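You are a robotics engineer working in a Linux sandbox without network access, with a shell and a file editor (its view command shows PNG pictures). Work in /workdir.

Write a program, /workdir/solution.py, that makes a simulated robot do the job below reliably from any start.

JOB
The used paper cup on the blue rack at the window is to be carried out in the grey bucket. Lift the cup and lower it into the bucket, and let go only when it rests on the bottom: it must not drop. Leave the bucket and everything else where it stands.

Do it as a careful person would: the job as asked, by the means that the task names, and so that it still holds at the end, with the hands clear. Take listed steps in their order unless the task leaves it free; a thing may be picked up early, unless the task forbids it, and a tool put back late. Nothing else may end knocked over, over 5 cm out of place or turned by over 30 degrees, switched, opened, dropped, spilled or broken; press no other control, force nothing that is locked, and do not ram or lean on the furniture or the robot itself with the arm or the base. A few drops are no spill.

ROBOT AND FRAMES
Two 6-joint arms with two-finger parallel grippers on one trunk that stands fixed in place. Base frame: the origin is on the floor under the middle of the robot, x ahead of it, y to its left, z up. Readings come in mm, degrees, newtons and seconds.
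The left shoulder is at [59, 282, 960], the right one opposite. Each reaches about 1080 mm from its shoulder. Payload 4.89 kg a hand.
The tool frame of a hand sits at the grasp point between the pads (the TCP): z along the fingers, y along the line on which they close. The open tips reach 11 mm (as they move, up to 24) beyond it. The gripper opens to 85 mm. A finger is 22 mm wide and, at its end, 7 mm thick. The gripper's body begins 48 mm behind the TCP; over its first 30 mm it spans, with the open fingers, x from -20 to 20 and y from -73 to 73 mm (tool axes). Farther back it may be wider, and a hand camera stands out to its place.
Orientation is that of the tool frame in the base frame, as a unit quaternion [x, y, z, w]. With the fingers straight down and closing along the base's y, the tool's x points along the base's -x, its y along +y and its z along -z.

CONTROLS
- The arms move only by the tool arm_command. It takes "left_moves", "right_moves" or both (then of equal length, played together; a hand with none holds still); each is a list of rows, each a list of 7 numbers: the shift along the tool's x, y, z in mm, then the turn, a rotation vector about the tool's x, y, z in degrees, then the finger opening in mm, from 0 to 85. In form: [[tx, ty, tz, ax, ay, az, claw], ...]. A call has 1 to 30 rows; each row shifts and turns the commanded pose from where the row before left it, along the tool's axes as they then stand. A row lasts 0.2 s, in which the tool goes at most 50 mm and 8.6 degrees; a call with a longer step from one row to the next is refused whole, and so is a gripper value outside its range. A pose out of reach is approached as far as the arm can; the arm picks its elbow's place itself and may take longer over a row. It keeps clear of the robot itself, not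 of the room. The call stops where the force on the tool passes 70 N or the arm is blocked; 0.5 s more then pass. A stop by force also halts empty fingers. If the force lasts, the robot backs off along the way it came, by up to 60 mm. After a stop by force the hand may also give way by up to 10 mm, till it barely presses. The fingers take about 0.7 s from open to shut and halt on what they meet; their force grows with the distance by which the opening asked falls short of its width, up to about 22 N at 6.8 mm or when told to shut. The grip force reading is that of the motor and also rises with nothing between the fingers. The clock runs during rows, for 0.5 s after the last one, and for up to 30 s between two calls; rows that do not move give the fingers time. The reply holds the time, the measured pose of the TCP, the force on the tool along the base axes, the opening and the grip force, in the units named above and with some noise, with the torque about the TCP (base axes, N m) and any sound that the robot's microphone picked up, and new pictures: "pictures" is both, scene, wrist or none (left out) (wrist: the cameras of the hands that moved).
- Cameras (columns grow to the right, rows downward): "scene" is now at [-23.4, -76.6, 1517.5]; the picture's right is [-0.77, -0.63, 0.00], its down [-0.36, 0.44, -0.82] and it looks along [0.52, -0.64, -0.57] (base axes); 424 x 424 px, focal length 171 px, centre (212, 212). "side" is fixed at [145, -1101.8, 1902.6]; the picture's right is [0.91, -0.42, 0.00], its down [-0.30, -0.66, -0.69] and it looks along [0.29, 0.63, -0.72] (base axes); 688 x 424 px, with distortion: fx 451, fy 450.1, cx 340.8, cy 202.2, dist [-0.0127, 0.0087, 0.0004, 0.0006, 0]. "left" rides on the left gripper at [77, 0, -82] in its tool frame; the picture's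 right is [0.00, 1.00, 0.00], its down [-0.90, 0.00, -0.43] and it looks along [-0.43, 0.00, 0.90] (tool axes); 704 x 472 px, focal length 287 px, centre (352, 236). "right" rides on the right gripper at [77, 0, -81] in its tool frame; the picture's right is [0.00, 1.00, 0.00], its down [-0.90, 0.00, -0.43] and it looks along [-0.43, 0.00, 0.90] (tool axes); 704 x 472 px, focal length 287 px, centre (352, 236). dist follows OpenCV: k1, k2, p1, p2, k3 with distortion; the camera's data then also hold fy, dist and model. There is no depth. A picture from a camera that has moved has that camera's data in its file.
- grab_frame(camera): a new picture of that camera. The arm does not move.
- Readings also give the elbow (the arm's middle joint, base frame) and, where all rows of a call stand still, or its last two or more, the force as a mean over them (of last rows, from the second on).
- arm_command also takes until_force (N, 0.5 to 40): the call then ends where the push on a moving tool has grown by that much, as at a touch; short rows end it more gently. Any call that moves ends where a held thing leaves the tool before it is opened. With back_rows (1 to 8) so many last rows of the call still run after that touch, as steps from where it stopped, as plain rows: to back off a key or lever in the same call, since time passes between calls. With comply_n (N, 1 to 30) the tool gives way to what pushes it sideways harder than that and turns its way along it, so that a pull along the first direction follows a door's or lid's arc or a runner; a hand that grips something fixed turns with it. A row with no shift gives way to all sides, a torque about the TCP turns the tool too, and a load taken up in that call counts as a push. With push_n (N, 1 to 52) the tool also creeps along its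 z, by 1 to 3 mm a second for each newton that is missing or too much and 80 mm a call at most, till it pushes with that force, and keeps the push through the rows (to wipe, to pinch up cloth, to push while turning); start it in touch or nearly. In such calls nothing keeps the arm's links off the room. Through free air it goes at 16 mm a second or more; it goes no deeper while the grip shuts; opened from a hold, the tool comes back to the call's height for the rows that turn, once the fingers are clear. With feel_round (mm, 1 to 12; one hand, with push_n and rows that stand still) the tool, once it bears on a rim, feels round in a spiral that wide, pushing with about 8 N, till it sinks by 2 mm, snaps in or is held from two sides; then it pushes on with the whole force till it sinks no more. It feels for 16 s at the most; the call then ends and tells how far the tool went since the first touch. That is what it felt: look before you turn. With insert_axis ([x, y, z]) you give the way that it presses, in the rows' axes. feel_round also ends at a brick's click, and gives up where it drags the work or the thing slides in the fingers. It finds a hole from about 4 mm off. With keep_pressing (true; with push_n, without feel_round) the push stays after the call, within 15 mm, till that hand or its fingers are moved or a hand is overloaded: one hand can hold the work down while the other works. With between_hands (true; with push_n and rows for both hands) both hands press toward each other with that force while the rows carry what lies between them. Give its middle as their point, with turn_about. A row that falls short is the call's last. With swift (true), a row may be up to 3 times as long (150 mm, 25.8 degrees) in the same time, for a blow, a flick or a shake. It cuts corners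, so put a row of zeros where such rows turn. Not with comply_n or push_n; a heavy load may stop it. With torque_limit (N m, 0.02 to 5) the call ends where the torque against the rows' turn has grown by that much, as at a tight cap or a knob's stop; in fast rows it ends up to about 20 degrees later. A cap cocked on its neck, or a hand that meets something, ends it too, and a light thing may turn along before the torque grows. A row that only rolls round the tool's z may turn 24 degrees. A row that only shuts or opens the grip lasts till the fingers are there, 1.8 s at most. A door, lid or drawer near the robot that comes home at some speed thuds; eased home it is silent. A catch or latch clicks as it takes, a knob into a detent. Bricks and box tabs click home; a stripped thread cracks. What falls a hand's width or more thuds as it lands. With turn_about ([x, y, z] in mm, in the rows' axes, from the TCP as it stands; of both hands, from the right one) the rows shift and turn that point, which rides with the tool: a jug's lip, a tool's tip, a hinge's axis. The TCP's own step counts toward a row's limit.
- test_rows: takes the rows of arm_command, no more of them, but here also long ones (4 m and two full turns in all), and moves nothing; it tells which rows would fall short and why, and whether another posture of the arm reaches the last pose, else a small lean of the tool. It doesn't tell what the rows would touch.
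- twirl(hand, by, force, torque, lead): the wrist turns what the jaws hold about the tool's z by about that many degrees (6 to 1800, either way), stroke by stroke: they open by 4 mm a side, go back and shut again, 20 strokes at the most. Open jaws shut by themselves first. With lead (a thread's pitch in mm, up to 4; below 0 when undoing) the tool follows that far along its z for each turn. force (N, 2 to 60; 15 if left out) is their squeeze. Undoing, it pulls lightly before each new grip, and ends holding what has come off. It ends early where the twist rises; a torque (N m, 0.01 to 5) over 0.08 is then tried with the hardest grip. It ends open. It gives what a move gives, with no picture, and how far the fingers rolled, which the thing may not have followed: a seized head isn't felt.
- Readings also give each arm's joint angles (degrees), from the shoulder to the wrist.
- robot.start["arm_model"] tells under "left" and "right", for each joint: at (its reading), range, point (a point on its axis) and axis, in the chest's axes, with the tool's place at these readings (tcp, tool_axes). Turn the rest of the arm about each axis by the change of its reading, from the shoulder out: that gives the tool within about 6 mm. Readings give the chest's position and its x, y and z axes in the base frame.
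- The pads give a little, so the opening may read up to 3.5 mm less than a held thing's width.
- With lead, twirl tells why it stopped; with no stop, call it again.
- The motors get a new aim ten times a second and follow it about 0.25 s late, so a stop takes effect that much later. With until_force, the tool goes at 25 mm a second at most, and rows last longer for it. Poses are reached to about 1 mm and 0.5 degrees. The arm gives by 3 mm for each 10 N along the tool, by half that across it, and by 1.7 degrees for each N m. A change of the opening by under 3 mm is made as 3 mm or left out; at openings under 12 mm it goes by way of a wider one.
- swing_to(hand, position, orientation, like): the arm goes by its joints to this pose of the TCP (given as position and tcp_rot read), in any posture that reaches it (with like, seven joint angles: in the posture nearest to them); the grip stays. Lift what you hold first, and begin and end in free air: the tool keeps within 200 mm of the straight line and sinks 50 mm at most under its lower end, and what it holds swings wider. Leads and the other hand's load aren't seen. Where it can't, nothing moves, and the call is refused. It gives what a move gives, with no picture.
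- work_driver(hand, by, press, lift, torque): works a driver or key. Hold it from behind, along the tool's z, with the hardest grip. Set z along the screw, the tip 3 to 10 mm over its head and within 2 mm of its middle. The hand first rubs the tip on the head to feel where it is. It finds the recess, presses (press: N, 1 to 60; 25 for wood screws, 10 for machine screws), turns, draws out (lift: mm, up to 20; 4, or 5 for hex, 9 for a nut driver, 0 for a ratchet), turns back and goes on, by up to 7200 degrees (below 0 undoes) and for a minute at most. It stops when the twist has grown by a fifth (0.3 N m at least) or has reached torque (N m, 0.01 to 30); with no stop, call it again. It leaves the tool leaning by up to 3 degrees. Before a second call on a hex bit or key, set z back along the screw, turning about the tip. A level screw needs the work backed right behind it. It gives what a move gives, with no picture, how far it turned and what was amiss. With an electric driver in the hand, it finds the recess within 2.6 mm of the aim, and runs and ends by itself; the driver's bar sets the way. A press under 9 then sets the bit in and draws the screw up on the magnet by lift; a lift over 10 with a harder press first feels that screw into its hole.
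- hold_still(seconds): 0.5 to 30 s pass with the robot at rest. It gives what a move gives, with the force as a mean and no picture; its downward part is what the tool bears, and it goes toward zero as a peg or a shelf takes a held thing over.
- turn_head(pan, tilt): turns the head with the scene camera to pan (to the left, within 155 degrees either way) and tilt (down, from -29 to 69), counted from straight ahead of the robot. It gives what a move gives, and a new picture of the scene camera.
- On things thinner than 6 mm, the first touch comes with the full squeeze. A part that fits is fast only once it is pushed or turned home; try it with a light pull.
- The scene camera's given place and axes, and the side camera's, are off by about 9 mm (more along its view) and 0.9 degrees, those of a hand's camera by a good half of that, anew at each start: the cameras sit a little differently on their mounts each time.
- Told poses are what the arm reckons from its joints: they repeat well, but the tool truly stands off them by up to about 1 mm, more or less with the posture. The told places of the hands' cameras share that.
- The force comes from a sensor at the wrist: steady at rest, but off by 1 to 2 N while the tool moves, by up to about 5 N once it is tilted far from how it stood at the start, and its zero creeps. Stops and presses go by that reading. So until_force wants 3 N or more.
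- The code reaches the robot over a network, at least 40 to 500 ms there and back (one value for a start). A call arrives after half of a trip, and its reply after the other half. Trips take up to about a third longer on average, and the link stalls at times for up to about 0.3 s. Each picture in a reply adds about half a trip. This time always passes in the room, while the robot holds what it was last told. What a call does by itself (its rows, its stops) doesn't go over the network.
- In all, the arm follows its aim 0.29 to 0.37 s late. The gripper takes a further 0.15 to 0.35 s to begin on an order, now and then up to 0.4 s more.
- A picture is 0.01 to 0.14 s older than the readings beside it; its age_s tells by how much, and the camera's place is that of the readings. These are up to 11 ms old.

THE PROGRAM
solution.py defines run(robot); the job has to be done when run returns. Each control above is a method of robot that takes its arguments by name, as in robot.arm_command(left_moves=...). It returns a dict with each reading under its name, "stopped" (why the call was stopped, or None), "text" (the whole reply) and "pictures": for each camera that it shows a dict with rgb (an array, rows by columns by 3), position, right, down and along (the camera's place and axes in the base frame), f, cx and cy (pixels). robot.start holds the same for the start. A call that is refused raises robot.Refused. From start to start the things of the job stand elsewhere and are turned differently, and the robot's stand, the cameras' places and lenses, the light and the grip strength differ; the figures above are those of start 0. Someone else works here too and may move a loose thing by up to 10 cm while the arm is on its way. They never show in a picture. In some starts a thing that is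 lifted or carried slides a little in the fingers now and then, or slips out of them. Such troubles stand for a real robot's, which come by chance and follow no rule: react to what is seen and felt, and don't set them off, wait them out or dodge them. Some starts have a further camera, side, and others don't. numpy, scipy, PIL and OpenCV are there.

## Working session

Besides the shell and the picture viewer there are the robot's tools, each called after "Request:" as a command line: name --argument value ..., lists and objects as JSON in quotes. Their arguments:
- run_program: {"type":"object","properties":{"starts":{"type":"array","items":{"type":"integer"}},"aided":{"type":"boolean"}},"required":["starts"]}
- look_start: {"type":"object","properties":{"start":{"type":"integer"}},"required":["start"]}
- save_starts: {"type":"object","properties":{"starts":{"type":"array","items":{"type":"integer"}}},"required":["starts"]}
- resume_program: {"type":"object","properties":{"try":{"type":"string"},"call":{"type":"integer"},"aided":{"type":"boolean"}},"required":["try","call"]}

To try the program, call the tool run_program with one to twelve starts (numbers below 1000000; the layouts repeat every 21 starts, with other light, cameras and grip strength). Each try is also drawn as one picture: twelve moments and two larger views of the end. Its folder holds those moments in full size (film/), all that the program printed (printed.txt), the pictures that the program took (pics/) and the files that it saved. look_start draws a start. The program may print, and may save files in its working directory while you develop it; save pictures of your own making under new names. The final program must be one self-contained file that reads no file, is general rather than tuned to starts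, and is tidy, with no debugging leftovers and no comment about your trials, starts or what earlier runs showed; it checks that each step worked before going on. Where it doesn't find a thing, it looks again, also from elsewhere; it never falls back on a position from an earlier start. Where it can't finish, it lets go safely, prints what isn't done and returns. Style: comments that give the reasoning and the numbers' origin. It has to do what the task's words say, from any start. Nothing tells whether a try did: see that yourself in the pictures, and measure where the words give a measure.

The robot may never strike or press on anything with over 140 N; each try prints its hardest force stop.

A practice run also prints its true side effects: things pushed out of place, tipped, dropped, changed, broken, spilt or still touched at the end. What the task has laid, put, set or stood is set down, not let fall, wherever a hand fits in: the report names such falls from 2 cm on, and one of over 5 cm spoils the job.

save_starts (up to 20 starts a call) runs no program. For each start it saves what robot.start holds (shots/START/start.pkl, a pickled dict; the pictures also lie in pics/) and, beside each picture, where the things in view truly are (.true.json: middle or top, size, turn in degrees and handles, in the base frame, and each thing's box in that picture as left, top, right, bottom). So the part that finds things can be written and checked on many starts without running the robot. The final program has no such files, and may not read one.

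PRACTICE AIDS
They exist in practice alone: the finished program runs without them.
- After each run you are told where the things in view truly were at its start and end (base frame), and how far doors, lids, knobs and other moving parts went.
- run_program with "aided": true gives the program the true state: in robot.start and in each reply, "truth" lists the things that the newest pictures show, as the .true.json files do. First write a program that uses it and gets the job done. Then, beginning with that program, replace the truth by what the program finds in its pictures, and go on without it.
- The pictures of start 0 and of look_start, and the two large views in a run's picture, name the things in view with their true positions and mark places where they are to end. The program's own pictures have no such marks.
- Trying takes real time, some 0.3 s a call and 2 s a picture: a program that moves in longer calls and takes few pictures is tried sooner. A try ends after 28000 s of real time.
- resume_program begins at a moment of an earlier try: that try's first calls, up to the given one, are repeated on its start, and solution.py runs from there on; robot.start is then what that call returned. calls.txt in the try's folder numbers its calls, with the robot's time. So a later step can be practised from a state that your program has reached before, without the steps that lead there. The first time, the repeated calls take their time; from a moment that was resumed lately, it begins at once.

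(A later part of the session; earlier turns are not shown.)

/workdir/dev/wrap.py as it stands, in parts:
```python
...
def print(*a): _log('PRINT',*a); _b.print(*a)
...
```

View /tmp/a.png

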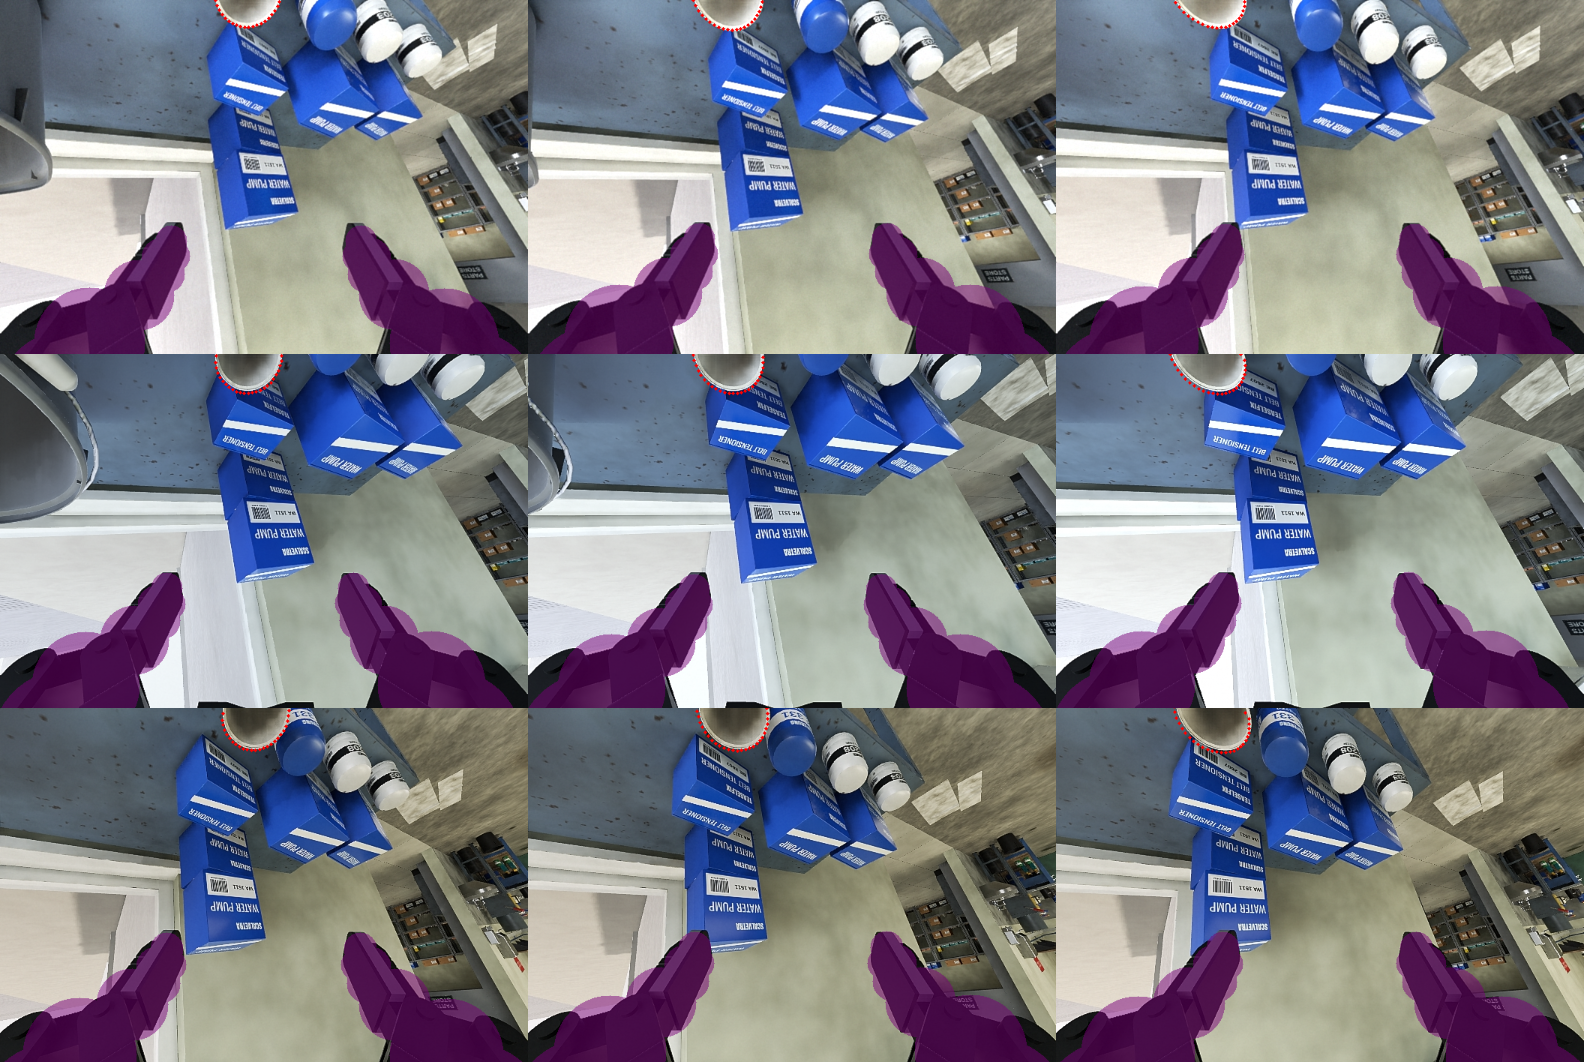

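```bash
cd /workdir && grep -n -B14 -A14 "slipped" runs/016_start63/log.txt | cut -c1-200 | head -130
```

```text
27-  #15 33.1 move>command>f 15 [403.7, -322.5, 1065.3] F [4.3, 0.3, -3.4] w 81.8 0.1 q [27, -14, 0, 133, 124, 148, -78] 
28-  #16 35.1 move>command>f 2 [403.9, -322.6, 1032.5] F [4.2, 0.2, -3.5] w 82.5 0.0 q [27, -11, 0, 136, 130, 148, -78] 
29-  #17 pic take>shoot>f [('paper cup', [448.0, -416.0, 1005.0], 84), ('bucket', [441.0, -686.0, 1102.0], 0)]
30-    track_cup [ 449.4 -420.7 1003.5] t84 h-71 0.88
31-  #18 36.3 move>command>f 1 [406.7, -329.6, 1035.6] F [4.2, 0.7, -4.0] w 81.8 0.0 q [26, -11, 0, 136, 131, 148, -80] 
32-  #19 pic take>shoot>f [('paper cup', [448.0, -416.0, 1005.0], 84), ('bucket', [441.0, -686.0, 1102.0], 0)]
33-    track_cup [ 449.5 -421.  1002.8] t84 h-71 0.85
34-  #20 38.5 move>command>f 2 [420.2, -355.4, 1017.5] F [4.2, 0.6, -3.2] w 82.5 0.1 q [21, -9, 0, 140, 146, 147, -89] 
35-  #21 pic take>shoot>f [('paper cup', [448.0, -416.0, 1005.0], 84), ('bucket', [441.0, -686.0, 1102.0], 0)]
36-    track_cup [ 449.  -419.5 1004.1] t84 h-72 0.90
37-  #22 40.7 move>command>f 2 [436.5, -380.2, 1000.0] F [4.4, 0.4, -3.4] w 82.5 0.1 q [16, -4, 0, 142, 158, 146, -96] 
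38-  #23 pic take>shoot>f [('paper cup', [448.0, -416.0, 1005.0], 84), ('bucket', [441.0, -686.0, 1102.0], 0)]
39-    track_cup [ 448.4 -418.3 1005.2] t84 h-72 0.90
40-  #24 43.5 grip>command>f 3 [436.1, -379.7, 1000.3] F [4.4, 0.1, -3.6] w 57.1 6.1 q [16, -4, 0, 142, 158, 146, -96] stopped in row 3 (right hand): the held thing left the tool; the commanded pose i
41:PRINT Setback: the cup slipped out of the fingers.
42-  #25 45.3 grip>command>f 3 [436.2, -379.7, 1000.3] F [4.3, 0.1, -3.6] w 82.8 0.0 q [16, -4, 0, 142, 158, 146, -96] 
43-  #26 46.4 attempt>grip>f 0 [436.2, -379.7, 1000.3] F [4.6, 0.1, -3.7] w 82.8 0.0 q [16, -4, 0, 142, 158, 146, -96] 
44-  #27 50.9 move>command>f 19 [406.1, -328.2, 1293.1] F [4.5, 0.3, -3.8] w 82.8 0.1 q [26, -20, 0, 102, 87, 148, -78] 
45-    plan_peek (array([   0.,    0., -100.]), -82) 0.0s
46-    plan_travel (1, True) 0.1s
47-  #28 55.6 move>command>f 20 [438.6, -686.5, 1417.0] F [-0.5, 0.3, 0.4] w 82.8 0.0 q [-52, 9, 0, 36, 45, 90, -82] 
48-  #29 pic look_into_bucket>shoot>f [('paper cup', [453.0, -417.0, 1005.0], 84), ('bucket', [441.0, -686.0, 1102.0], 0)]
49-    find_cup_inside [ 432.8 -668.4 1051.7] t0 h0 0.45 | [ 434.9 -652.3 1044.9] t180 h0 0.39
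50-    find_cup [ 435.5 -664.4 1040.1] t0 h0 0.31 | [ 389.9 -707.6 1040.1] t0 h0 0.28 | [ 432.1 -649.9 1040.1] t180 h0 0.17
51-    plan_travel (1, False) 0.0s
52-  #30 77.2 move>command>f 29 [128.8, -282.7, 1489.6] F [2.0, -0.1, -1.1] w 85.1 0.0 q [56, -12, 0, 41, 17, 118, 113] 
53-  #31 pic shoot_row>shoot>f [('paper cup', [453.0, -417.0, 1005.0], 84), ('bucket', [441.0, -686.0, 1102.0], 0)]
54-  #32 78.4 move>command>f 2 [177.6, -248.7, 1488.7] F [1.4, 0.3, -1.4] w 85.1 0.0 q [50, -9, 0, 40, 23, 119, 107] 
55-  #33 pic shoot_row>shoot>f [('paper cup', [453.0, -417.0, 1005.0], 84), ('bucket', [441.0, -686.0, 1102.0], 0)]
--
77-  #43 103.3 move>command>f 15 [407.7, -323.4, 1064.6] F [4.5, 0.2, -3.3] w 82.5 0.1 q [27, -14, 0, 133, 124, 148, -79] 
78-  #44 105.3 move>command>f 2 [409.0, -323.7, 1031.1] F [4.4, 0.2, -3.6] w 82.5 0.0 q [27, -10, 0, 136, 132, 148, -79] 
79-  #45 pic take>shoot>f [('paper cup', [453.0, -417.0, 1005.0], 84), ('bucket', [441.0, -686.0, 1102.0], 0)]
80-    track_cup [ 454.1 -422.  1002.5] t84 h-71 0.88
81-  #46 106.5 move>command>f 1 [410.7, -331.7, 1035.4] F [4.2, 0.2, -3.9] w 82.5 0.1 q [26, -11, 0, 137, 134, 148, -82] 
82-  #47 pic take>shoot>f [('paper cup', [453.0, -417.0, 1005.0], 84), ('bucket', [441.0, -686.0, 1102.0], 0)]
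83-    track_cup [ 454.3 -422.  1002.3] t84 h-71 0.86
84-  #48 108.7 move>command>f 2 [426.2, -356.2, 1015.6] F [4.6, 0.6, -3.8] w 82.5 0.0 q [21, -7, 0, 140, 147, 147, -90] 
85-  #49 pic take>shoot>f [('paper cup', [453.0, -417.0, 1005.0], 84), ('bucket', [441.0, -686.0, 1102.0], 0)]
86-    track_cup [ 453.2 -420.5 1003.7] t84 h-71 0.90
87-  #50 110.8 move>command>f 2 [439.2, -380.4, 999.9] F [4.2, 0.3, -3.6] w 82.5 0.1 q [16, -4, 0, 142, 159, 145, -97] 
88-  #51 pic take>shoot>f [('paper cup', [453.0, -417.0, 1005.0], 84), ('bucket', [441.0, -686.0, 1102.0], 0)]
89-    track_cup [ 453.2 -419.8 1003.9] t84 h-71 0.89
90-  #52 113.3 grip>command>f 3 [439.5, -381.2, 1000.1] F [4.1, 0.2, -3.7] w 57.8 2.7 q [16, -4, 0, 142, 159, 145, -97] stopped in row 3 (right hand): the held thing left the tool; the commanded pose 
91:PRINT Setback: the cup slipped out of the fingers.
92-  #53 115.0 grip>command>f 3 [439.5, -381.2, 1000.0] F [4.0, 0.2, -3.6] w 82.5 0.0 q [16, -4, 0, 142, 159, 145, -97] 
93-  #54 116.1 attempt>grip>f 0 [439.5, -381.2, 1000.1] F [4.1, 0.2, -4.0] w 82.5 0.0 q [16, -4, 0, 142, 159, 145, -97] 
94-  #55 120.5 move>command>f 19 [409.3, -329.6, 1292.8] F [4.3, 0.3, -4.0] w 82.5 0.0 q [26, -20, 0, 103, 89, 148, -80] 
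95-    plan_peek (array([   0.,    0., -100.]), -82) 0.0s
96-    plan_travel (1, True) 0.0s
97-  #56 125.3 move>command>f 20 [439.7, -685.5, 1416.5] F [-0.6, 0.3, 0.0] w 82.5 0.0 q [-52, 9, 0, 36, 45, 90, -82] 
98-  #57 pic look_into_bucket>shoot>f [('paper cup', [453.0, -420.0, 1005.0], 84), ('bucket', [441.0, -686.0, 1102.0], 0)]
99-    find_cup_inside [ 436.  -669.  1049.6] t0 h0 0.44 | [ 434.  -652.3 1045.5] t180 h0 0.39
100-    find_cup [ 434.  -664.  1038.8] t0 h0 0.30 | [ 389.6 -705.5 1038.8] t0 h0 0.25 | [ 432.7 -649.1 1038.8] t180 h0 0.16
101-    plan_travel (1, False) 0.0s
102-  #58 146.8 move>command>f 28 [129.9, -283.1, 1488.9] F [1.8, 0.6, -1.5] w 85.1 0.0 q [55, -13, 0, 41, 18, 118, 112] 
103-  #59 pic shoot_row>shoot>f [('paper cup', [453.0, -420.0, 1005.0], 84), ('bucket', [441.0, -686.0, 1102.0], 0)]
104-  #60 148.0 move>command>f 2 [176.9, -249.2, 1488.0] F [1.8, 0.1, -1.7] w 85.1 0.1 q [51, -9, 0, 41, 23, 119, 108] 
105-  #61 pic shoot_row>shoot>f [('paper cup', [453.0, -420.0, 1005.0], 84), ('bucket', [441.0, -686.0, 1102.0], 0)]
--
127-  #71 172.9 move>command>f 15 [407.8, -328.3, 1064.4] F [4.2, 0.5, -3.5] w 82.5 0.0 q [26, -14, 0, 134, 128, 148, -82] 
128-  #72 174.8 move>command>f 2 [408.7, -328.0, 1031.3] F [4.2, 1.1, -3.7] w 82.5 0.1 q [26, -10, 0, 137, 134, 148, -81] 
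129-  #73 pic take>shoot>f [('paper cup', [453.0, -420.0, 1005.0], 84), ('bucket', [441.0, -686.0, 1102.0], 0)]
130-    track_cup [ 454.3 -425.5 1002.3] t84 h-71 0.89
131-  #74 176.1 move>command>f 1 [410.5, -334.5, 1034.8] F [4.2, 0.6, -3.8] w 82.5 0.1 q [25, -11, 0, 137, 135, 148, -83] 
132-  #75 pic take>shoot>f [('paper cup', [453.0, -420.0, 1005.0], 84), ('bucket', [441.0, -686.0, 1102.0], 0)]
133-    track_cup [ 454.2 -425.2 1002.6] t84 h-71 0.86
134-  #76 178.3 move>command>f 2 [425.1, -360.7, 1016.4] F [4.2, 1.2, -3.7] w 82.5 0.0 q [20, -8, 0, 140, 149, 147, -91] 
135-  #77 pic take>shoot>f [('paper cup', [453.0, -420.0, 1005.0], 84), ('bucket', [441.0, -686.0, 1102.0], 0)]
136-    track_cup [ 453.8 -424.1 1003.1] t84 h-71 0.90
137-  #78 180.5 move>command>f 2 [439.4, -384.9, 998.6] F [4.4, 0.5, -3.6] w 82.5 0.0 q [15, -4, 0, 143, 163, 145, -100] 
138-  #79 pic take>shoot>f [('paper cup', [453.0, -420.0, 1005.0], 84), ('bucket', [441.0, -686.0, 1102.0], 0)]
139-    track_cup [ 453.1 -422.6 1003.8] t84 h-70 0.89
140-  #80 183.0 grip>command>f 3 [440.0, -383.8, 999.3] F [4.5, 0.8, -3.4] w 58.1 2.9 q [15, -4, 0, 143, 162, 145, -99] stopped in row 3 (right hand): the held thing left the tool; the commanded pose 
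141:PRINT Setback: the cup slipped out of the fingers.
142-  #81 184.6 grip>command>f 3 [440.0, -383.8, 999.4] F [4.7, 0.6, -3.3] w 81.8 0.0 q [15, -4, 0, 143, 162, 145, -99] 
143-  #82 185.7 attempt>grip>f 0 [440.0, -383.8, 999.4] F [4.3, 0.5, -3.5] w 81.8 0.0 q [15, -4, 0, 143, 162, 145, -99] 
144-  #83 190.2 move>command>f 19 [409.7, -333.3, 1291.9] F [4.4, 0.4, -3.9] w 81.8 0.0 q [25, -21, 0, 104, 91, 148, -82] 
145-    plan_peek (array([   0.,    0., -100.]), -82) 0.0s
146-    plan_travel (1, True) 0.0s
147-  #84 194.9 move>command>f 20 [438.7, -686.4, 1415.7] F [-0.3, 0.7, -0.5] w 82.5 0.2 q [-52, 9, 0, 36, 45, 90, -82] 
148-  #85 pic look_into_bucket>shoot>f [('paper cup', [454.0, -422.0, 1005.0], 84), ('bucket', [441.0, -686.0, 1102.0], 0)]
149-    find_cup_inside [ 434.  -667.8 1049. ] t0 h0 0.45 | [ 434.  -652.9 1047.9] t180 h0 0.41
150-    find_cup [ 436.5 -664.5 1038.7] t0 h0 0.30 | [ 389.  -705.4 1038.7] t0 h0 0.27 | [ 430.8 -649.6 1038.7] t180 h0 0.16
151-    plan_travel (1, False) 0.0s
152-  #86 216.4 move>command>f 28 [128.0, -284.1, 1487.3] F [1.6, 0.6, -1.1] w 85.1 0.1 q [56, -13, 0, 42, 18, 118, 113] 
153-  #87 pic shoot_row>shoot>f [('paper cup', [454.0, -422.0, 1005.0], 84), ('bucket', [441.0, -686.0, 1102.0], 0)]
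154-  #88 217.8 move>command>f 3 [177.6, -248.5, 1488.2] F [1.5, 0.6, -1.2] w 85.1 0.1 q [51, -9, 0, 40, 23, 119, 107] 
155-  #89 pic shoot_row>shoot>f [('paper cup', [454.0, -422.0, 1005.0], 84), ('bucket', [441.0, -686.0, 1102.0], 0)]
```

```bash
cd /workdir && python3 - <<'E'
import pickle
s,c=pickle.load(open('runs/016_start63/rec.pkl','rb'))
print(c[23][2]['text'])
s,c=pickle.load(open('runs/012_start0/rec.pkl','rb'))
for i,(n,k,r) in enumerate(c):
    if r.get('stopped') and 'left the' in r['stopped']: print(i+1,r['text'])
E
sed -n '165,230p' runs/016_start63/log.txt | cut -c1-220; echo; grep -n -B6 -A6 "left the tool" runs/012_start0/log.txt | cut -c1-220; grep -c "left the tool" runs/01*/log.txt | grep -v ":0"
```

```text
clock: 43.5
left_position: [249.9, 599.8, 1420.1]
left_tcp_rot: [0.0, 1.0, 0.0, 0.0]
left_ft_force: [-0.1, 0.0, 0.0]
left_mean force: [0.1, 0.07, -0.08]
left_ft_torque: [0.01, -0.01, 0.0]
left_gripper_width: 85.1
left_gripper_force: 0.0
left_joint angles: [-74.3, -17.9, 0.0, 58.4, 40.5, 90.0, -74.3]
left_elbow: [30.9, 292.9, 1365.1]
right_position: [436.1, -379.7, 1000.3]
right_tcp_rot: [0.677, -0.55, 0.454, 0.18]
right_ft_force: [4.4, 0.1, -3.6]
right_mean force: [4.32, 0.74, -2.63]
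right_ft_torque: [-0.3, 0.2, -0.35]
right_gripper_width: 57.1
right_gripper_force: 6.1
right_joint angles: [16.3, -4.0, 0.0, 142.0, 158.0, 146.2, -96.3]
right_elbow: [29.1, -422.0, 1383.8]
right joints allow a turn about the tool's z of: [270.0, -80.0]
chest position: [-0.1, 0.1, 959.9]
chest axes: [[1.0, 0.0, 0.0001], [0.0, 1.0, 0.0], [-0.0001, 0.0, 1.0]]
head pan, tilt: [-54.5, 31.6]
stopped in row 3 (right hand): the held thing left the tool; the commanded pose is now the measured one
29 clock: 49.1
left_position: [251.0, 599.6, 1419.9]
left_tcp_rot: [0.0, 1.0, 0.0, 0.0]
left_ft_force: [0.3, -0.4, 0.2]
left_ft_torque: [0.03, 0.05, 0.0]
left_gripper_width: 85.3
left_gripper_force: 0.1
left_joint angles: [-74.0, -17.8, 0.0, 58.5, 40.6, 90.0, -74.0]
left_elbow: [30.9, 293.0, 1365.0]
right_position: [428.5, -377.9, 1011.2]
right_tcp_rot: [0.671, -0.557, 0.454, 0.183]
right_ft_force: [-1.1, 0.0, 1.5]
right_ft_torque: [0.22, -0.01, 0.13]
right_gripper_width: 59.5
right_gripper_force: 3.9
right_joint angles: [17.2, -6.8, 0.0, 141.4, 152.5, 146.9, -93.3]
right_elbow: [9.9, -428.0, 1382.1]
right joints allow a turn about the tool's z of: [260.0, -80.0]
chest position: [0.0, -0.0, 960.0]
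chest axes: [[1.0, 0.0, 0.0], [0.0, 1.0, 0.0], [0.0, 0.0, 1.0]]
head pan, tilt: [-50.8, 34.4]
stopped in row 1 (right hand): the held thing left the tool; the commanded pose is now the measured one
30 clock: 50.1
left_position: [250.8, 599.7, 1419.9]
left_tcp_rot: [0.0, 1.0, 0.0, 0.0]
left_ft_force: [0.0, -0.2, 0.4]
left_ft_torque: [0.01, 0.03, 0.0]
left_gripper_width: 85.3
left_gripper_force: 0.0
left_joint angles: [-74.0, -17.8, 0.0, 58.5, 40.6, 90.0, -74.0]
left_elbow: [30.9, 293.0, 1365.0]
right_position: [416.2, -377.7, 1032.7]
right_tcp_rot: [0.675, -0.554, 0.454, 0.179]
right_ft_force: [-0.3, 0.7, 2.8]
right_ft_torque: [0.23, 0.05, 0.05]
right_gripper_width: 59.8
right_gripper_force: 0.2
right_joint angles: [17.7, -12.0, 0.0, 141.0, 146.7, 146.5, -93.2]
right_elbow: [-26.0, -439.9, 1375.9]
right joints allow a turn about the tool's z of: [260.0, -80.0]
chest position: [0.0, -0.0, 960.0]
chest axes: [[1.0, 0.0001, 0.0001], [-0.0001, 1.0, 0.0], [-0.0001, 0.0, 1.0]]
head pan, tilt: [-50.8, 34.4]
stopped in row 2 (right hand): the held thing left the tool; the commanded pose is now the measured one
  #93 pic shoot_row>shoot>f [('paper cup', [454.0, -422.0, 1005.0], 84), ('bucket', [441.0, -686.0, 1102.0], 0)]
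  #94 225.2 move>command>f 3 [388.3, -389.3, 1322.9] F [-0.2, 1.1, 0.6] w 85.1 0.0 q [-17, -26, 0, 86, 73, 92, 9] 
  #95 pic shoot_row>shoot>f [('paper cup', [454.0, -422.0, 1005.0], 84), ('bucket', [441.0, -686.0, 1102.0], 0)]
  #96 226.4 move>command>f 2 [413.8, -335.9, 1323.2] F [-0.1, 0.5, 0.0] w 85.1 0.3 q [-5, -21, 0, 83, 74, 94, 20] 
  #97 pic shoot_row>shoot>f [('paper cup', [454.0, -422.0, 1005.0], 84), ('bucket', [441.0, -686.0, 1102.0], 0)]
    rack_height 962.8 0.0s
    find_cup [ 454.4 -420.8  997.9] t84 h-69 0.90 | [ 474.6 -370.3  997.9] t84 h24 0.30 | [ 491.2 -487.2 1028.8] t180 h0 0.23
    refit_bucket [ 437.3 -690.2  962.8] 0.1s
    front_edge (-45.0, 120) 0.0s
    plan_pick hold 56.0 z [ 45.2 -72.1 -52.6] x [  1.  -58.5  81.1] at [ 439.3 -381.8  993.6] roll -102 cost 3374 in [  0.    0.  257.1] out [-45.    0.  300.4] 0.1s
    plan_travel (1, True) 0.0s
  #98 232.7 move>command>f 21 [408.3, -331.6, 1286.6] F [4.3, 0.8, -3.5] w 81.8 0.0 q [26, -22, 0, 106, 94, 148, -85] 
  #99 242.6 move>command>f 15 [408.6, -331.0, 1064.0] F [4.3, 0.8, -3.2] w 81.8 0.1 q [26, -14, 0, 135, 130, 148, -84] 
  #100 244.6 move>command>f 2 [407.2, -330.7, 1030.1] F [4.3, 0.5, -3.4] w 81.8 0.1 q [26, -11, 0, 138, 138, 147, -85] 
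  #101 pic take>shoot>f [('paper cup', [454.0, -422.0, 1005.0], 84), ('bucket', [441.0, -686.0, 1102.0], 0)]
    track_cup [ 455.3 -427.7 1002.3] t84 h-70 0.87
  #102 245.8 move>command>f 1 [409.8, -337.9, 1035.2] F [4.1, 1.0, -3.6] w 81.8 0.1 q [25, -11, 0, 138, 136, 148, -85] 
  #103 pic take>shoot>f [('paper cup', [454.0, -422.0, 1005.0], 84), ('bucket', [441.0, -686.0, 1102.0], 0)]
    track_cup [ 455.  -427.1 1002.6] t84 h-70 0.87
  #104 248.0 move>command>f 2 [424.9, -362.3, 1016.5] F [4.2, 0.9, -3.4] w 81.8 0.1 q [20, -8, 0, 142, 152, 146, -95] 
  #105 pic take>shoot>f [('paper cup', [454.0, -422.0, 1005.0], 84), ('bucket', [441.0, -686.0, 1102.0], 0)]
    track_cup [ 454.6 -426.  1003.3] t84 h-70 0.90
  #106 250.2 move>command>f 2 [440.3, -387.3, 998.8] F [4.0, 0.6, -3.2] w 81.8 0.0 q [14, -3, 0, 143, 165, 145, -102] 
  #107 pic take>shoot>f [('paper cup', [454.0, -422.0, 1005.0], 84), ('bucket', [441.0, -686.0, 1102.0], 0)]
    track_cup [ 454.2 -424.9 1004. ] t84 h-70 0.90
  #108 252.9 grip>command>f 3 [440.1, -387.0, 999.3] F [3.7, 0.8, -2.6] w 56.8 3.5 q [14, -4, 0, 143, 165, 145, -102] 
  #109 253.9 take>grip>f 0 [440.1, -387.0, 999.3] F [3.9, 1.1, -2.6] w 56.8 3.7 q [14, -4, 0, 143, 165, 145, -102] 
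  #110 258.1 move>command>f 4 [395.9, -386.2, 1073.7] F [4.3, 0.8, -3.5] w 56.8 3.2 q [17, -21, 0, 141, 141, 146, -98] 
  #111 pic take>shoot>f [('paper cup', [410.0, -423.0, 1079.0], 84), ('bucket', [441.0, -686.0, 1102.0], 0)]
    find_held_cup [ 411.1 -425.4 1075.2] t83 h-68 0.78 | [ 411.2 -425.8 1076.7] t85 h-68 0.77
    find_held_cup (array([-2.3, -0.1,  1.9]), 2.0) 0.1s
  #112 261.4 move>command>f 12 [395.0, -386.0, 1299.3] F [4.1, 0.6, -3.6] w 56.8 3.8 q [17, -28, 0, 110, 103, 146, -98] 
    plan_peek (array([ 25. , -43.3, -86.6]), -81) 0.0s
    plan_travel (1, True) 0.0s
  #113 265.7 move>command>f 18 [438.0, -690.6, 1415.0] F [1.8, 0.7, -0.9] w 56.8 3.9 q [-50, -12, 0, 72, 89, 95, -81] 
  #114 pic look_into_bucket>shoot>f [('paper cup', [424.0, -717.0, 1389.0], 131), ('bucket', [441.0, -686.0, 1102.0], 0)]
    find_held_cup [ 426.2 -719.2 1383.2] t129 h-118 0.68 | [ 426.1 -721.1 1380.4] t131 h-116 0.66
    find_held_cup (array([-1.8, -0.3,  4.2]), 3.8) 0.1s
    find_bottom [ 443.7 -689.  1035. ] t0 h0 0.82 | [ 484.1 -698.2 1035. ] t0 h0 0.45 | [ 478.  -707.2 1035. ] t0 h0 0.41
    plan_descent z [-47.2 -27.2 -83.9] roll 112 at [ 394.9 -706.2 1084.8] cup [-45. -15.  74.] tilt 174 cost [  0.   0.   0.   0.   0.   0.   0.  20. 209.] 0.2s
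    plan_travel (1, True) 0.0s
  #115 272.2 move>command>f 27 [394.6, -705.3, 1381.5] F [2.5, -0.5, -0.9] w 56.8 4.0 q [-42, 8, 0, 47, 43, 121, 112] 
  #116 283.5 move>command>f 15 [395.7, -706.6, 1122.3] F [2.2, -0.5, -0.7] w 56.8 3.6 q [-42, -1, 0, 97, 84, 121, 112] 
  #117 288.4 set_down>command>f 30 [395.6, -706.2, 1082.1] F [2.3, -0.5, -1.2] w 56.8 3.7 q [-42, 0, 0, 102, 90, 121, 112] stopped in row 22 (right hand): the force on the tool changed by as much as was asked; the comman
  #118 289.4 set_down>command>f 10 [395.6, -706.1, 1081.8] F [2.4, -0.5, -0.8] w 56.8 3.7 q [-42, 0, 0, 102, 90, 121, 112] stopped in row 2 (right hand): the force on the tool changed by as much as was asked; the command
  #119 290.3 set_down>command>f 1 [395.8, -705.9, 1081.6] F [2.7, -0.2, 1.0] w 56.8 3.6 q [-42, 0, 0, 102, 90, 121, 112] 
  #120 292.0 grip>command>f 3 [395.8, -705.9, 1081.6] F [2.3, -0.5, -0.7] w 82.5 0.0 q [-42, 0, 0, 102, 90, 121, 112] 
  #121 293.0 set_down>grip>f 0 [395.8, -705.9, 1081.6] F [2.4, -0.4, -0.9] w 82.5 0.1 q [-42, 0, 0, 102, 90, 121, 112] 
  #122 297.1 move>command>f 17 [393.9, -706.2, 1380.5] F [2.5, -0.2, -1.1] w 82.5 0.1 q [-42, 8, 0, 47, 44, 121, 111] 
    plan_peek (array([  -0.,   -0., -100.]), 98) 0.0s
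    plan_travel (1, True) 0.0s
  #123 298.8 move>command>f 5 [444.2, -689.5, 1416.6] F [-0.7, 0.2, 0.3] w 82.5 0.1 q [-52, 10, 0, 35, 45, 90, 98] 
  #124 pic look_into_bucket>shoot>f [('paper cup', [406.0, -697.0, 1040.0], 180), ('bucket', [441.0, -686.0, 1102.0], 0)]
    find_cup_inside [ 408.4 -695.9 1040.8] t180 h0 0.99 | [ 478.9 -649.2 1044.5] t0 h0 0.50
PRINT The cup rests on the bottom of the bucket.

37-  #25 pic take>shoot>f [('paper cup', [448.0, -416.0, 1005.0], 84), ('bucket', [441.0, -686.0, 1102.0], 0)]
38-    track_cup [ 448.6 -418.2 1004.7] t84 h-72 0.88
39-  #26 46.1 move>command>f 1 [436.0, -378.1, 1000.5] F [-1.1, 1.2, 1.4] w 82.3 0.0 q [17, -4, 0, 141, 156, 147, -94] 
40-  #27 pic take>shoot>f [('paper cup', [448.0, -416.0, 1005.0], 84), ('bucket', [441.0, -686.0, 1102.0], 0)]
41-    track_cup [ 448.6 -418.3 1004.9] t84 h-72 0.88
42-  #28 47.8 grip>command>f 1 [435.8, -378.0, 1000.6] F [-1.0, 1.0, 1.0] w 59.5 7.8 q [17, -4, 0, 141, 156, 147, -94] 
43:  #29 49.1 move>command>f 4 [428.5, -377.9, 1011.2] F [-1.1, 0.0, 1.5] w 59.5 3.9 q [17, -7, 0, 141, 152, 147, -93] stopped in row 1 (right hand): the held thing left the tool; the commanded pose is now the measured o
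44-PRINT Setback: the cup slipped out of the fingers.
45:  #30 50.1 move>command>f 16 [416.2, -377.7, 1032.7] F [-0.3, 0.7, 2.8] w 59.8 0.2 q [18, -12, 0, 141, 147, 146, -93] stopped in row 2 (right hand): the held thing left the tool; the commanded pose is now the measured
46-PRINT Setback: the cup slipped out of the fingers.
47-  #31 54.0 move>command>f 15 [390.4, -377.1, 1300.6] F [-0.9, 0.4, 1.2] w 59.5 0.1 q [19, -27, 0, 108, 96, 147, -90] 
48-  #32 59.4 move>command>f 23 [147.6, -273.4, 1489.1] F [-0.2, -0.1, 1.0] w 85.3 0.0 q [53, -13, 0, 43, 22, 119, 106] 
49-  #33 pic shoot_row>shoot>f [('paper cup', [449.0, -418.0, 1005.0], 84), ('bucket', [441.0, -686.0, 1102.0], 0)]
50-  #34 60.8 move>command>f 2 [193.0, -236.7, 1488.8] F [-0.4, -0.3, 1.2] w 85.3 0.1 q [50, -8, 0, 41, 26, 120, 103] 
51-  #35 pic shoot_row>shoot>f [('paper cup', [449.0, -418.0, 1005.0], 84), ('bucket', [441.0, -686.0, 1102.0], 0)]
runs/012_start0/log.txt:2
runs/016_start63/log.txt:3
```

```bash
cd /workdir && for r in 013_start0 013_start21 013_start42 016_start84; do echo == $r; grep -n -E "grip>|plan_pick|find_held|set_down|plan_descent|PRINT" runs/$r/log.txt | cut -c1-200; done
```

```text
== 013_start0
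24:    plan_pick hold 56.0 z [ 42.6 -73.6 -52.6] x [ -1.1 -58.5  81.1] at [ 432.7 -373.9  996.3] roll -96 cost 3317 in [  0.    0.  257.1] out [-45.    0.  300.4] 0.1s
43:  #26 47.6 grip>command>f 4 [435.9, -380.8, 999.3] F [-1.0, 0.8, 1.9] w 58.1 3.6 q [16, -4, 0, 142, 158, 146, -96] 
46:    find_held_cup [ 403.2 -418.5 1077.2] t84 h-71 0.84 | [ 402.8 -418.1 1075.7] t81 h-71 0.84
47:    find_held_cup (array([-0.7,  0.3, -0.4]), 1.3) 0.1s
49:    plan_descent z [-47.2 -27.2 -83.9] roll 111 at [ 386.6 -699.4 1085.5] cup [-45. -15.  74.] tilt 174 cost [  0.   0.   0.   0.   0.   0.   0.  20. 210.] 0.5s
55:    find_held_cup [ 418.5 -703.1 1375.7] t135 h1 0.62 | [ 418.4 -698.3 1387.6] t138 h-4 0.58
56:    find_held_cup (array([-0.4, -0.4,  6.9]), 2.2) 0.1s
58:    plan_descent z [-48.9 -28.3 -82.5] roll 116 at [ 402.3 -703.8 1091.1] cup [-45. -15.  74.] tilt 174 cost [  0.   0.   0.   0.   0.   0.   2.  48. 318.] 0.4s
62:  #35 pic set_down>shoot>f [('paper cup', [407.0, -702.0, 1088.0], 175), ('bucket', [441.0, -686.0, 1102.0], 0)]
63:    find_held_cup [ 401.1 -705.7 1082.1] t169 h34 0.69 | [ 401.1 -705.7 1082.1] t169 h34 0.69
64:    find_held_cup (array([-1.8,  0.8, -0.7]), 4.6) 0.1s
65:  #36 82.7 set_down>lift_force>f 0 [402.1, -703.5, 1127.9] F [0.6, -1.3, 1.5] w 58.1 3.6 q [-40, 0, 0, 95, 82, 122, 116] 
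66:  #37 88.4 set_down>command>f 28 [402.9, -704.4, 1082.5] F [0.5, -0.8, 1.6] w 58.1 2.4 q [-40, 2, 0, 100, 89, 122, 116] stopped in row 25 (right hand): the force on the tool changed by as much as w
67:  #38 89.4 set_down>command>f 1 [403.3, -704.2, 1082.2] F [1.4, -0.4, 4.2] w 58.1 3.2 q [-40, 2, 0, 100, 88, 122, 116] 
68:  #39 90.6 set_down>lift_force>f 0 [403.3, -704.2, 1082.2] F [1.4, -0.2, 4.5] w 58.1 3.5 q [-40, 2, 0, 100, 88, 122, 116] 
69:  #40 92.8 grip>command>f 4 [403.3, -704.1, 1081.0] F [-0.1, -0.5, 1.6] w 83.0 0.1 q [-40, 2, 0, 100, 88, 122, 116] 
71:    plan_descent z [-47.2 -27.2 -83.9] roll 112 at [ 398.2 -707.1 1085.5] cup [-45. -15.  74.] tilt 174 cost [  0.   0.   0.   0.   0.   0.   0.  20. 206.] 0.4s
77:PRINT The cup rests on the bottom of the bucket.
== 013_start21
24:    plan_pick hold 56.0 z [ 43.5 -73.1 -52.6] x [ -0.4 -58.5  81.1] at [ 433.6 -375.7  999.3] roll -98 cost 3329 in [  0.    0.  257.1] out [-45.    0.  300.4] 0.1s
40:  #24 43.2 grip>command>f 4 [435.7, -380.2, 999.6] F [0.4, -0.8, 3.8] w 58.0 3.3 q [16, -4, 0, 142, 157, 146, -96] 
43:    find_held_cup [ 403.9 -419.7 1077.3] t85 h-70 0.87 | [ 403.8 -419.3 1075.6] t83 h-70 0.86
44:    find_held_cup (array([-0.3,  0.4,  0.4]), 2.3) 0.1s
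46:    plan_descent z [-47.2 -27.2 -83.9] roll 112 at [ 392.  -697.9 1085.3] cup [-45. -15.  74.] tilt 174 cost [  0.   0.   0.   0.   0.   0.   0.  20. 200.] 0.3s
52:    find_held_cup [ 421.7 -701.8 1377.9] t137 h-2 0.68 | [ 420.7 -698.6 1385.6] t139 h-6 0.62
53:    find_held_cup (array([-0.1, -0.3,  5.8]), 2.5) 0.1s
55:    plan_descent z [-46.7 -26.9 -84.2] roll 116 at [ 398.6 -705.9 1090.1] cup [-45. -15.  74.] tilt 174 cost [  0.   0.   0.   0.   0.   0.   0.  22. 134.] 0.3s
59:  #33 pic set_down>shoot>f [('paper cup', [404.0, -704.0, 1088.0], 174), ('bucket', [441.0, -686.0, 1102.0], 0)]
60:    find_held_cup [ 400.5 -706.1 1080. ] t173 h35 0.76 | [ 399.5 -706.4 1081.7] t170 h33 0.74
61:    find_held_cup (array([-0. ,  0.6,  0.8]), 0.6) 0.1s
62:  #34 77.0 set_down>lift_force>f 0 [398.6, -704.9, 1127.3] F [-0.5, -2.1, 1.9] w 58.0 2.8 q [-42, 0, 0, 95, 83, 120, 116] 
63:  #35 82.8 set_down>command>f 28 [397.9, -706.4, 1081.6] F [-0.6, -2.2, 1.9] w 58.0 3.6 q [-42, 0, 0, 101, 90, 121, 116] stopped in row 26 (right hand): the force on the tool changed by as much as 
64:  #36 83.7 set_down>command>f 1 [397.2, -707.1, 1080.5] F [-0.6, -2.2, 1.8] w 58.0 3.7 q [-42, 0, 0, 102, 90, 121, 116] 
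65:  #37 84.7 set_down>lift_force>f 0 [397.3, -707.1, 1080.6] F [-0.8, -2.0, 1.5] w 58.0 3.2 q [-42, 0, 0, 102, 90, 121, 116] 
66:  #38 85.9 set_down>command>f 5 [397.9, -706.8, 1079.5] F [-1.0, -2.5, 1.6] w 58.0 3.7 q [-42, 0, 0, 102, 91, 121, 116] stopped in row 3 (right hand): the force on the tool changed by as much as wa
67:  #39 86.8 set_down>command>f 1 [397.7, -706.8, 1078.9] F [-1.2, -1.9, 2.4] w 58.0 3.6 q [-42, 0, 0, 102, 91, 121, 116] 
68:  #40 87.9 set_down>lift_force>f 0 [397.7, -706.8, 1078.9] F [-0.8, -1.8, 2.3] w 58.0 3.3 q [-42, 0, 0, 102, 91, 121, 116] 
69:  #41 89.0 set_down>command>f 4 [398.2, -706.6, 1078.1] F [-0.5, -2.4, 1.3] w 58.0 3.6 q [-42, 0, 0, 102, 91, 121, 115] stopped in row 3 (right hand): the force on the tool changed by as much as wa
70:  #42 89.9 set_down>command>f 1 [398.0, -706.6, 1077.0] F [-0.2, -2.7, 1.5] w 58.0 3.8 q [-42, 0, 0, 102, 91, 121, 115] 
71:  #43 91.0 set_down>lift_force>f 0 [398.0, -706.6, 1077.0] F [-0.6, -2.3, 1.6] w 58.0 3.3 q [-42, 0, 0, 102, 91, 121, 115] 
72:PRINT Setback: the cup does not come to rest.
74:    plan_descent z [-46.7 -26.9 -84.2] roll 116 at [ 398.6 -705.9 1090.1] cup [-45. -15.  74.] tilt 174 cost [  0.   0.   0.   0.   0.   0.   0.  22. 134.] 0.3s
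79:    find_held_cup [ 423.1 -708.7 1384.6] t142 h1 0.71 | [ 423.7 -707.8 1385.4] t144 h-2 0.64
80:    find_held_cup (array([-4.1,  0.6, -4. ]), 2.5) 0.1s
82:    plan_descent z [-49.4  -8.7 -86.5] roll 135 at [ 398.8 -691.6 1084.4] cup [-45.   0.  74.] tilt 174 cost [ 0.  0.  0.  0.  0.  0.  0.  5. 73.] 0.3s
86:  #49 pic set_down>shoot>f [('paper cup', [406.0, -693.0, 1085.0], 177), ('bucket', [441.0, -686.0, 1102.0], 0)]
87:    find_held_cup [ 400.6 -693.8 1078.3] t173 h11 0.72 | [ 399.5 -694.1 1076.9] t171 h13 0.71
88:    find_held_cup (array([ 0.7, -0.1,  2.1]), 1.1) 0.1s
89:  #50 112.7 set_down>lift_force>f 0 [398.7, -692.1, 1121.4] F [-0.7, -1.3, 2.0] w 58.0 3.5 q [-44, 2, 0, 90, 74, 114, 135] 
90:  #51 118.5 set_down>command>f 28 [399.1, -691.7, 1075.0] F [-0.9, -1.4, 1.9] w 58.0 3.5 q [-43, 3, 0, 96, 81, 114, 135] stopped in row 26 (right hand): the force on the tool changed by as much as 
91:  #52 119.3 set_down>command>f 1 [399.1, -691.7, 1074.7] F [-1.4, -1.4, 3.7] w 58.0 3.5 q [-43, 3, 0, 96, 81, 114, 135] 
92:  #53 120.4 set_down>lift_force>f 0 [399.1, -691.7, 1074.7] F [-1.3, -1.7, 3.9] w 58.5 3.8 q [-43, 3, 0, 96, 81, 114, 135] 
93:  #54 122.5 grip>command>f 4 [399.2, -692.0, 1073.8] F [-0.7, -1.0, 1.7] w 81.9 0.1 q [-43, 3, 0, 97, 81, 114, 135] 
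95:    plan_descent z [-47.2 -27.2 -83.9] roll 111 at [ 397.2 -710.5 1085.3] cup [-45. -15.  74.] tilt 174 cost [  0.   0.   0.   0.   0.   0.   0.  20. 213.] 0.3s
101:PRINT The cup rests on the bottom of the bucket.
== 013_start42
24:    plan_pick hold 56.0 z [ 43.4 -73.1 -52.6] x [ -0.4 -58.5  81.1] at [ 430.3 -380.3 1000.2] roll -99 cost 3280 in [  0.    0.  257.1] out [-45.    0.  300.4] 0.1s
43:  #26 59.4 grip>command>f 4 [435.7, -381.1, 1002.0] F [-0.5, 0.5, -0.4] w 60.0 0.0 q [16, -5, 0, 143, 161, 145, -99] 
44:PRINT Setback: the cup is not in the hand.
45:  #27 61.8 grip>command>f 4 [435.8, -381.1, 1002.0] F [-0.1, 0.8, -0.4] w 82.0 0.1 q [16, -4, 0, 143, 160, 146, -99] 
70:    plan_pick hold 56.0 z [ 44.6 -72.5 -52.6] x [  0.5 -58.5  81.1] at [ 433.5 -381.6 1001. ] roll -101 cost 3335 in [  0.    0.  257.1] out [-45.    0.  300.4] 0.1s
86:  #51 119.9 grip>command>f 4 [438.7, -380.8, 1002.7] F [-0.8, 0.9, 0.1] w 57.2 3.6 q [16, -4, 0, 143, 161, 145, -100] 
89:    find_held_cup [ 409.8 -417.8 1081. ] t86 h-68 0.84 | [ 410.  -419.1 1078.9] t83 h-68 0.80
90:    find_held_cup (array([-0.8, -1.4, -0.8]), 2.4) 0.1s
92:    plan_descent z [-47.2 -27.2 -83.9] roll 111 at [ 384.  -698.9 1087.5] cup [-45. -15.  74.] tilt 174 cost [  0.   0.   0.   0.   0.   0.   0.  20. 213.] 0.5s
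98:    find_held_cup [ 414.3 -701.4 1378.4] t136 h-1 0.71 | [ 414.3 -701.4 1378.4] t136 h-1 0.71
99:    find_held_cup (array([-0.4, -1.8,  6.6]), 2.1) 0.1s
101:    plan_descent z [-48.  -27.7 -83.3] roll 116 at [ 400.  -701.2 1092.9] cup [-45. -15.  74.] tilt 174 cost [  0.   0.   0.   0.   0.   0.   0.  33. 207.] 0.5s
105:  #60 pic set_down>shoot>f [('paper cup', [404.0, -699.0, 1090.0], 174), ('bucket', [441.0, -686.0, 1102.0], 0)]
106:    find_held_cup [ 399.7 -701.  1083.9] t167 h31 0.63 | [ 399.7 -701.  1083.9] t167 h31 0.63
107:    find_held_cup (array([-1.2,  1.1, -0.1]), 6.4) 0.1s
108:  #61 158.8 set_down>lift_force>f 0 [400.0, -700.3, 1130.4] F [0.2, 0.2, 0.8] w 58.0 3.5 q [-41, 0, 0, 95, 82, 121, 116] 
109:  #62 164.9 set_down>command>f 28 [400.5, -700.8, 1083.2] F [0.5, -0.3, 0.2] w 58.0 3.8 q [-40, 1, 0, 101, 88, 122, 117] stopped in row 26 (right hand): the force on the tool changed by as much as
110:  #63 166.2 set_down>command>f 1 [400.8, -701.0, 1082.5] F [0.2, -0.3, 1.0] w 58.0 3.3 q [-40, 1, 0, 101, 89, 122, 117] 
111:  #64 167.8 set_down>lift_force>f 0 [400.8, -701.0, 1082.4] F [0.3, 0.1, 1.1] w 58.0 3.2 q [-40, 1, 0, 101, 89, 122, 117] 
112:  #65 169.3 set_down>command>f 4 [400.6, -701.3, 1082.3] F [0.7, 0.6, 0.4] w 58.0 3.3 q [-41, 1, 0, 101, 89, 122, 116] stopped in row 2 (right hand): the force on the tool changed by as much as wa
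113:  #66 170.7 set_down>command>f 1 [400.6, -701.6, 1081.5] F [0.8, 0.8, 1.4] w 58.0 3.3 q [-40, 1, 0, 101, 89, 122, 117] 
114:  #67 172.3 set_down>lift_force>f 0 [400.6, -701.6, 1081.5] F [0.9, 0.7, 1.3] w 58.0 3.9 q [-40, 1, 0, 101, 89, 122, 116] 
115:  #68 173.9 set_down>command>f 4 [400.7, -701.4, 1081.2] F [0.3, 1.0, 0.4] w 58.0 3.1 q [-40, 1, 0, 101, 89, 122, 117] stopped in row 3 (right hand): the force on the tool changed by as much as wa
116:  #69 175.3 set_down>command>f 1 [400.7, -701.0, 1080.8] F [0.6, 1.0, 1.2] w 58.0 3.0 q [-40, 1, 0, 101, 90, 122, 116] 
117:  #70 176.8 set_down>lift_force>f 0 [400.7, -701.0, 1080.8] F [0.5, 0.8, 1.5] w 58.0 3.7 q [-40, 1, 0, 101, 90, 122, 116] 
118:PRINT Setback: the cup does not come to rest.
120:    plan_descent z [-48.  -27.7 -83.3] roll 116 at [ 400.  -701.2 1092.9] cup [-45. -15.  74.] tilt 174 cost [  0.   0.   0.   0.   0.   0.   0.  33. 207.] 0.5s
125:    find_held_cup [ 428.3 -708.7 1386.4] t134 h-2 0.63 | [ 428.3 -705.8 1391.4] t136 h-7 0.53
126:    find_held_cup (array([-2.2,  0.9, -2.1]), 2.4) 0.1s
128:    plan_descent z [-48.  -27.7 -83.3] roll 116 at [ 400.8 -699.9 1092.9] cup [-45. -15.  74.] tilt 174 cost [  0.   0.   0.   0.   0.   0.   0.  33. 208.] 0.5s
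132:  #76 pic set_down>shoot>f [('paper cup', [403.0, -698.0, 1092.0], 177), ('bucket', [441.0, -686.0, 1102.0], 0)]
133:    find_held_cup [ 399.4 -700.  1084.4] t176 h45 0.67 | [ 398.4 -701.  1085.1] t170 h30 0.61
134:    find_held_cup (array([-0.7,  0.8, -1. ]), 2.1) 0.1s
135:  #77 202.4 set_down>lift_force>f 0 [399.4, -699.5, 1130.3] F [0.6, 0.4, 0.7] w 58.0 3.2 q [-40, 0, 0, 95, 82, 122, 116] 
136:  #78 208.9 set_down>command>f 28 [400.8, -700.9, 1080.5] F [0.6, 0.3, 0.8] w 58.0 3.1 q [-41, 1, 0, 101, 90, 121, 116] stopped in row 28 (right hand): the force on the tool changed by as much as 
137:  #79 210.2 set_down>command>f 1 [401.1, -700.6, 1080.2] F [1.0, 0.7, 3.1] w 58.0 3.3 q [-40, 1, 0, 101, 90, 121, 116] 
138:  #80 211.8 set_down>lift_force>f 0 [401.2, -700.5, 1080.1] F [1.2, 0.8, 3.5] w 58.0 3.4 q [-40, 1, 0, 101, 90, 121, 116] 
139:  #81 214.1 grip>command>f 4 [401.3, -700.3, 1079.2] F [0.5, 0.6, 0.8] w 82.8 0.0 q [-40, 1, 0, 101, 90, 121, 116] 
141:    plan_descent z [-47.2 -27.2 -83.9] roll 112 at [ 396.8 -701.8 1087.5] cup [-45. -15.  74.] tilt 174 cost [  0.   0.   0.   0.   0.   0.   0.  20. 199.] 1.1s
147:PRINT The cup rests on the bottom of the bucket.
== 016_start84
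24:    plan_pick hold 56.0 z [ 44.1 -72.8 -52.6] x [  0.1 -58.5  81.1] at [ 432.1 -377.7  999.2] roll -99 cost 3289 in [  0.    0.  257.1] out [-45.    0.  300.4] 0.1s
40:  #24 50.5 grip>command>f 3 [436.5, -380.4, 999.6] F [0.4, 2.3, 3.5] w 57.6 3.6 q [16, -4, 0, 142, 159, 146, -97] 
41:  #25 51.8 take>grip>f 0 [436.5, -380.5, 999.6] F [0.3, 1.9, 3.6] w 57.6 3.5 q [16, -4, 0, 142, 159, 146, -97] 
44:    find_held_cup [ 405.4 -420.4 1073.5] t82 h-70 0.83 | [ 405.1 -419.8 1073.7] t82 h-70 0.82
45:    find_held_cup (array([-2.6,  0.3,  3.1]), 2.6) 0.1s
51:    find_held_cup [ 428.6 -711.3 1383.3] t130 h-119 0.69 | [ 428.5 -711.1 1383.7] t130 h-119 0.68
52:    find_held_cup (array([-1.8,  0.9,  3.3]), 3.0) 0.1s
54:    plan_descent z [-47.2 -27.2 -83.9] roll 111 at [ 396.3 -710.3 1085.2] cup [-45. -15.  74.] tilt 174 cost [  0.   0.   0.   0.   0.   0.   0.  20. 214.] 0.2s
58:  #33 89.3 set_down>command>f 30 [396.5, -711.4, 1081.8] F [0.1, 0.6, 0.3] w 57.6 3.6 q [-42, 1, 0, 101, 90, 121, 111] stopped in row 22 (right hand): the force on the tool changed by as much as wa
59:  #34 90.6 set_down>command>f 10 [396.5, -711.3, 1081.6] F [0.4, 0.4, 0.0] w 57.6 4.1 q [-42, 1, 0, 101, 90, 121, 111] stopped in row 3 (right hand): the force on the tool changed by as much as was
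60:  #35 91.8 set_down>command>f 1 [396.8, -711.5, 1081.1] F [0.7, 0.5, 1.0] w 57.6 4.2 q [-42, 1, 0, 101, 91, 121, 111] 
61:  #36 93.8 grip>command>f 3 [396.9, -711.5, 1081.1] F [0.4, 0.3, 0.0] w 82.4 0.1 q [-42, 1, 0, 101, 91, 121, 111] 
62:  #37 95.2 set_down>grip>f 0 [396.9, -711.5, 1081.1] F [0.4, 0.4, 0.0] w 82.4 0.1 q [-42, 1, 0, 101, 91, 121, 111] 
69:PRINT The cup rests on the bottom of the bucket.
```

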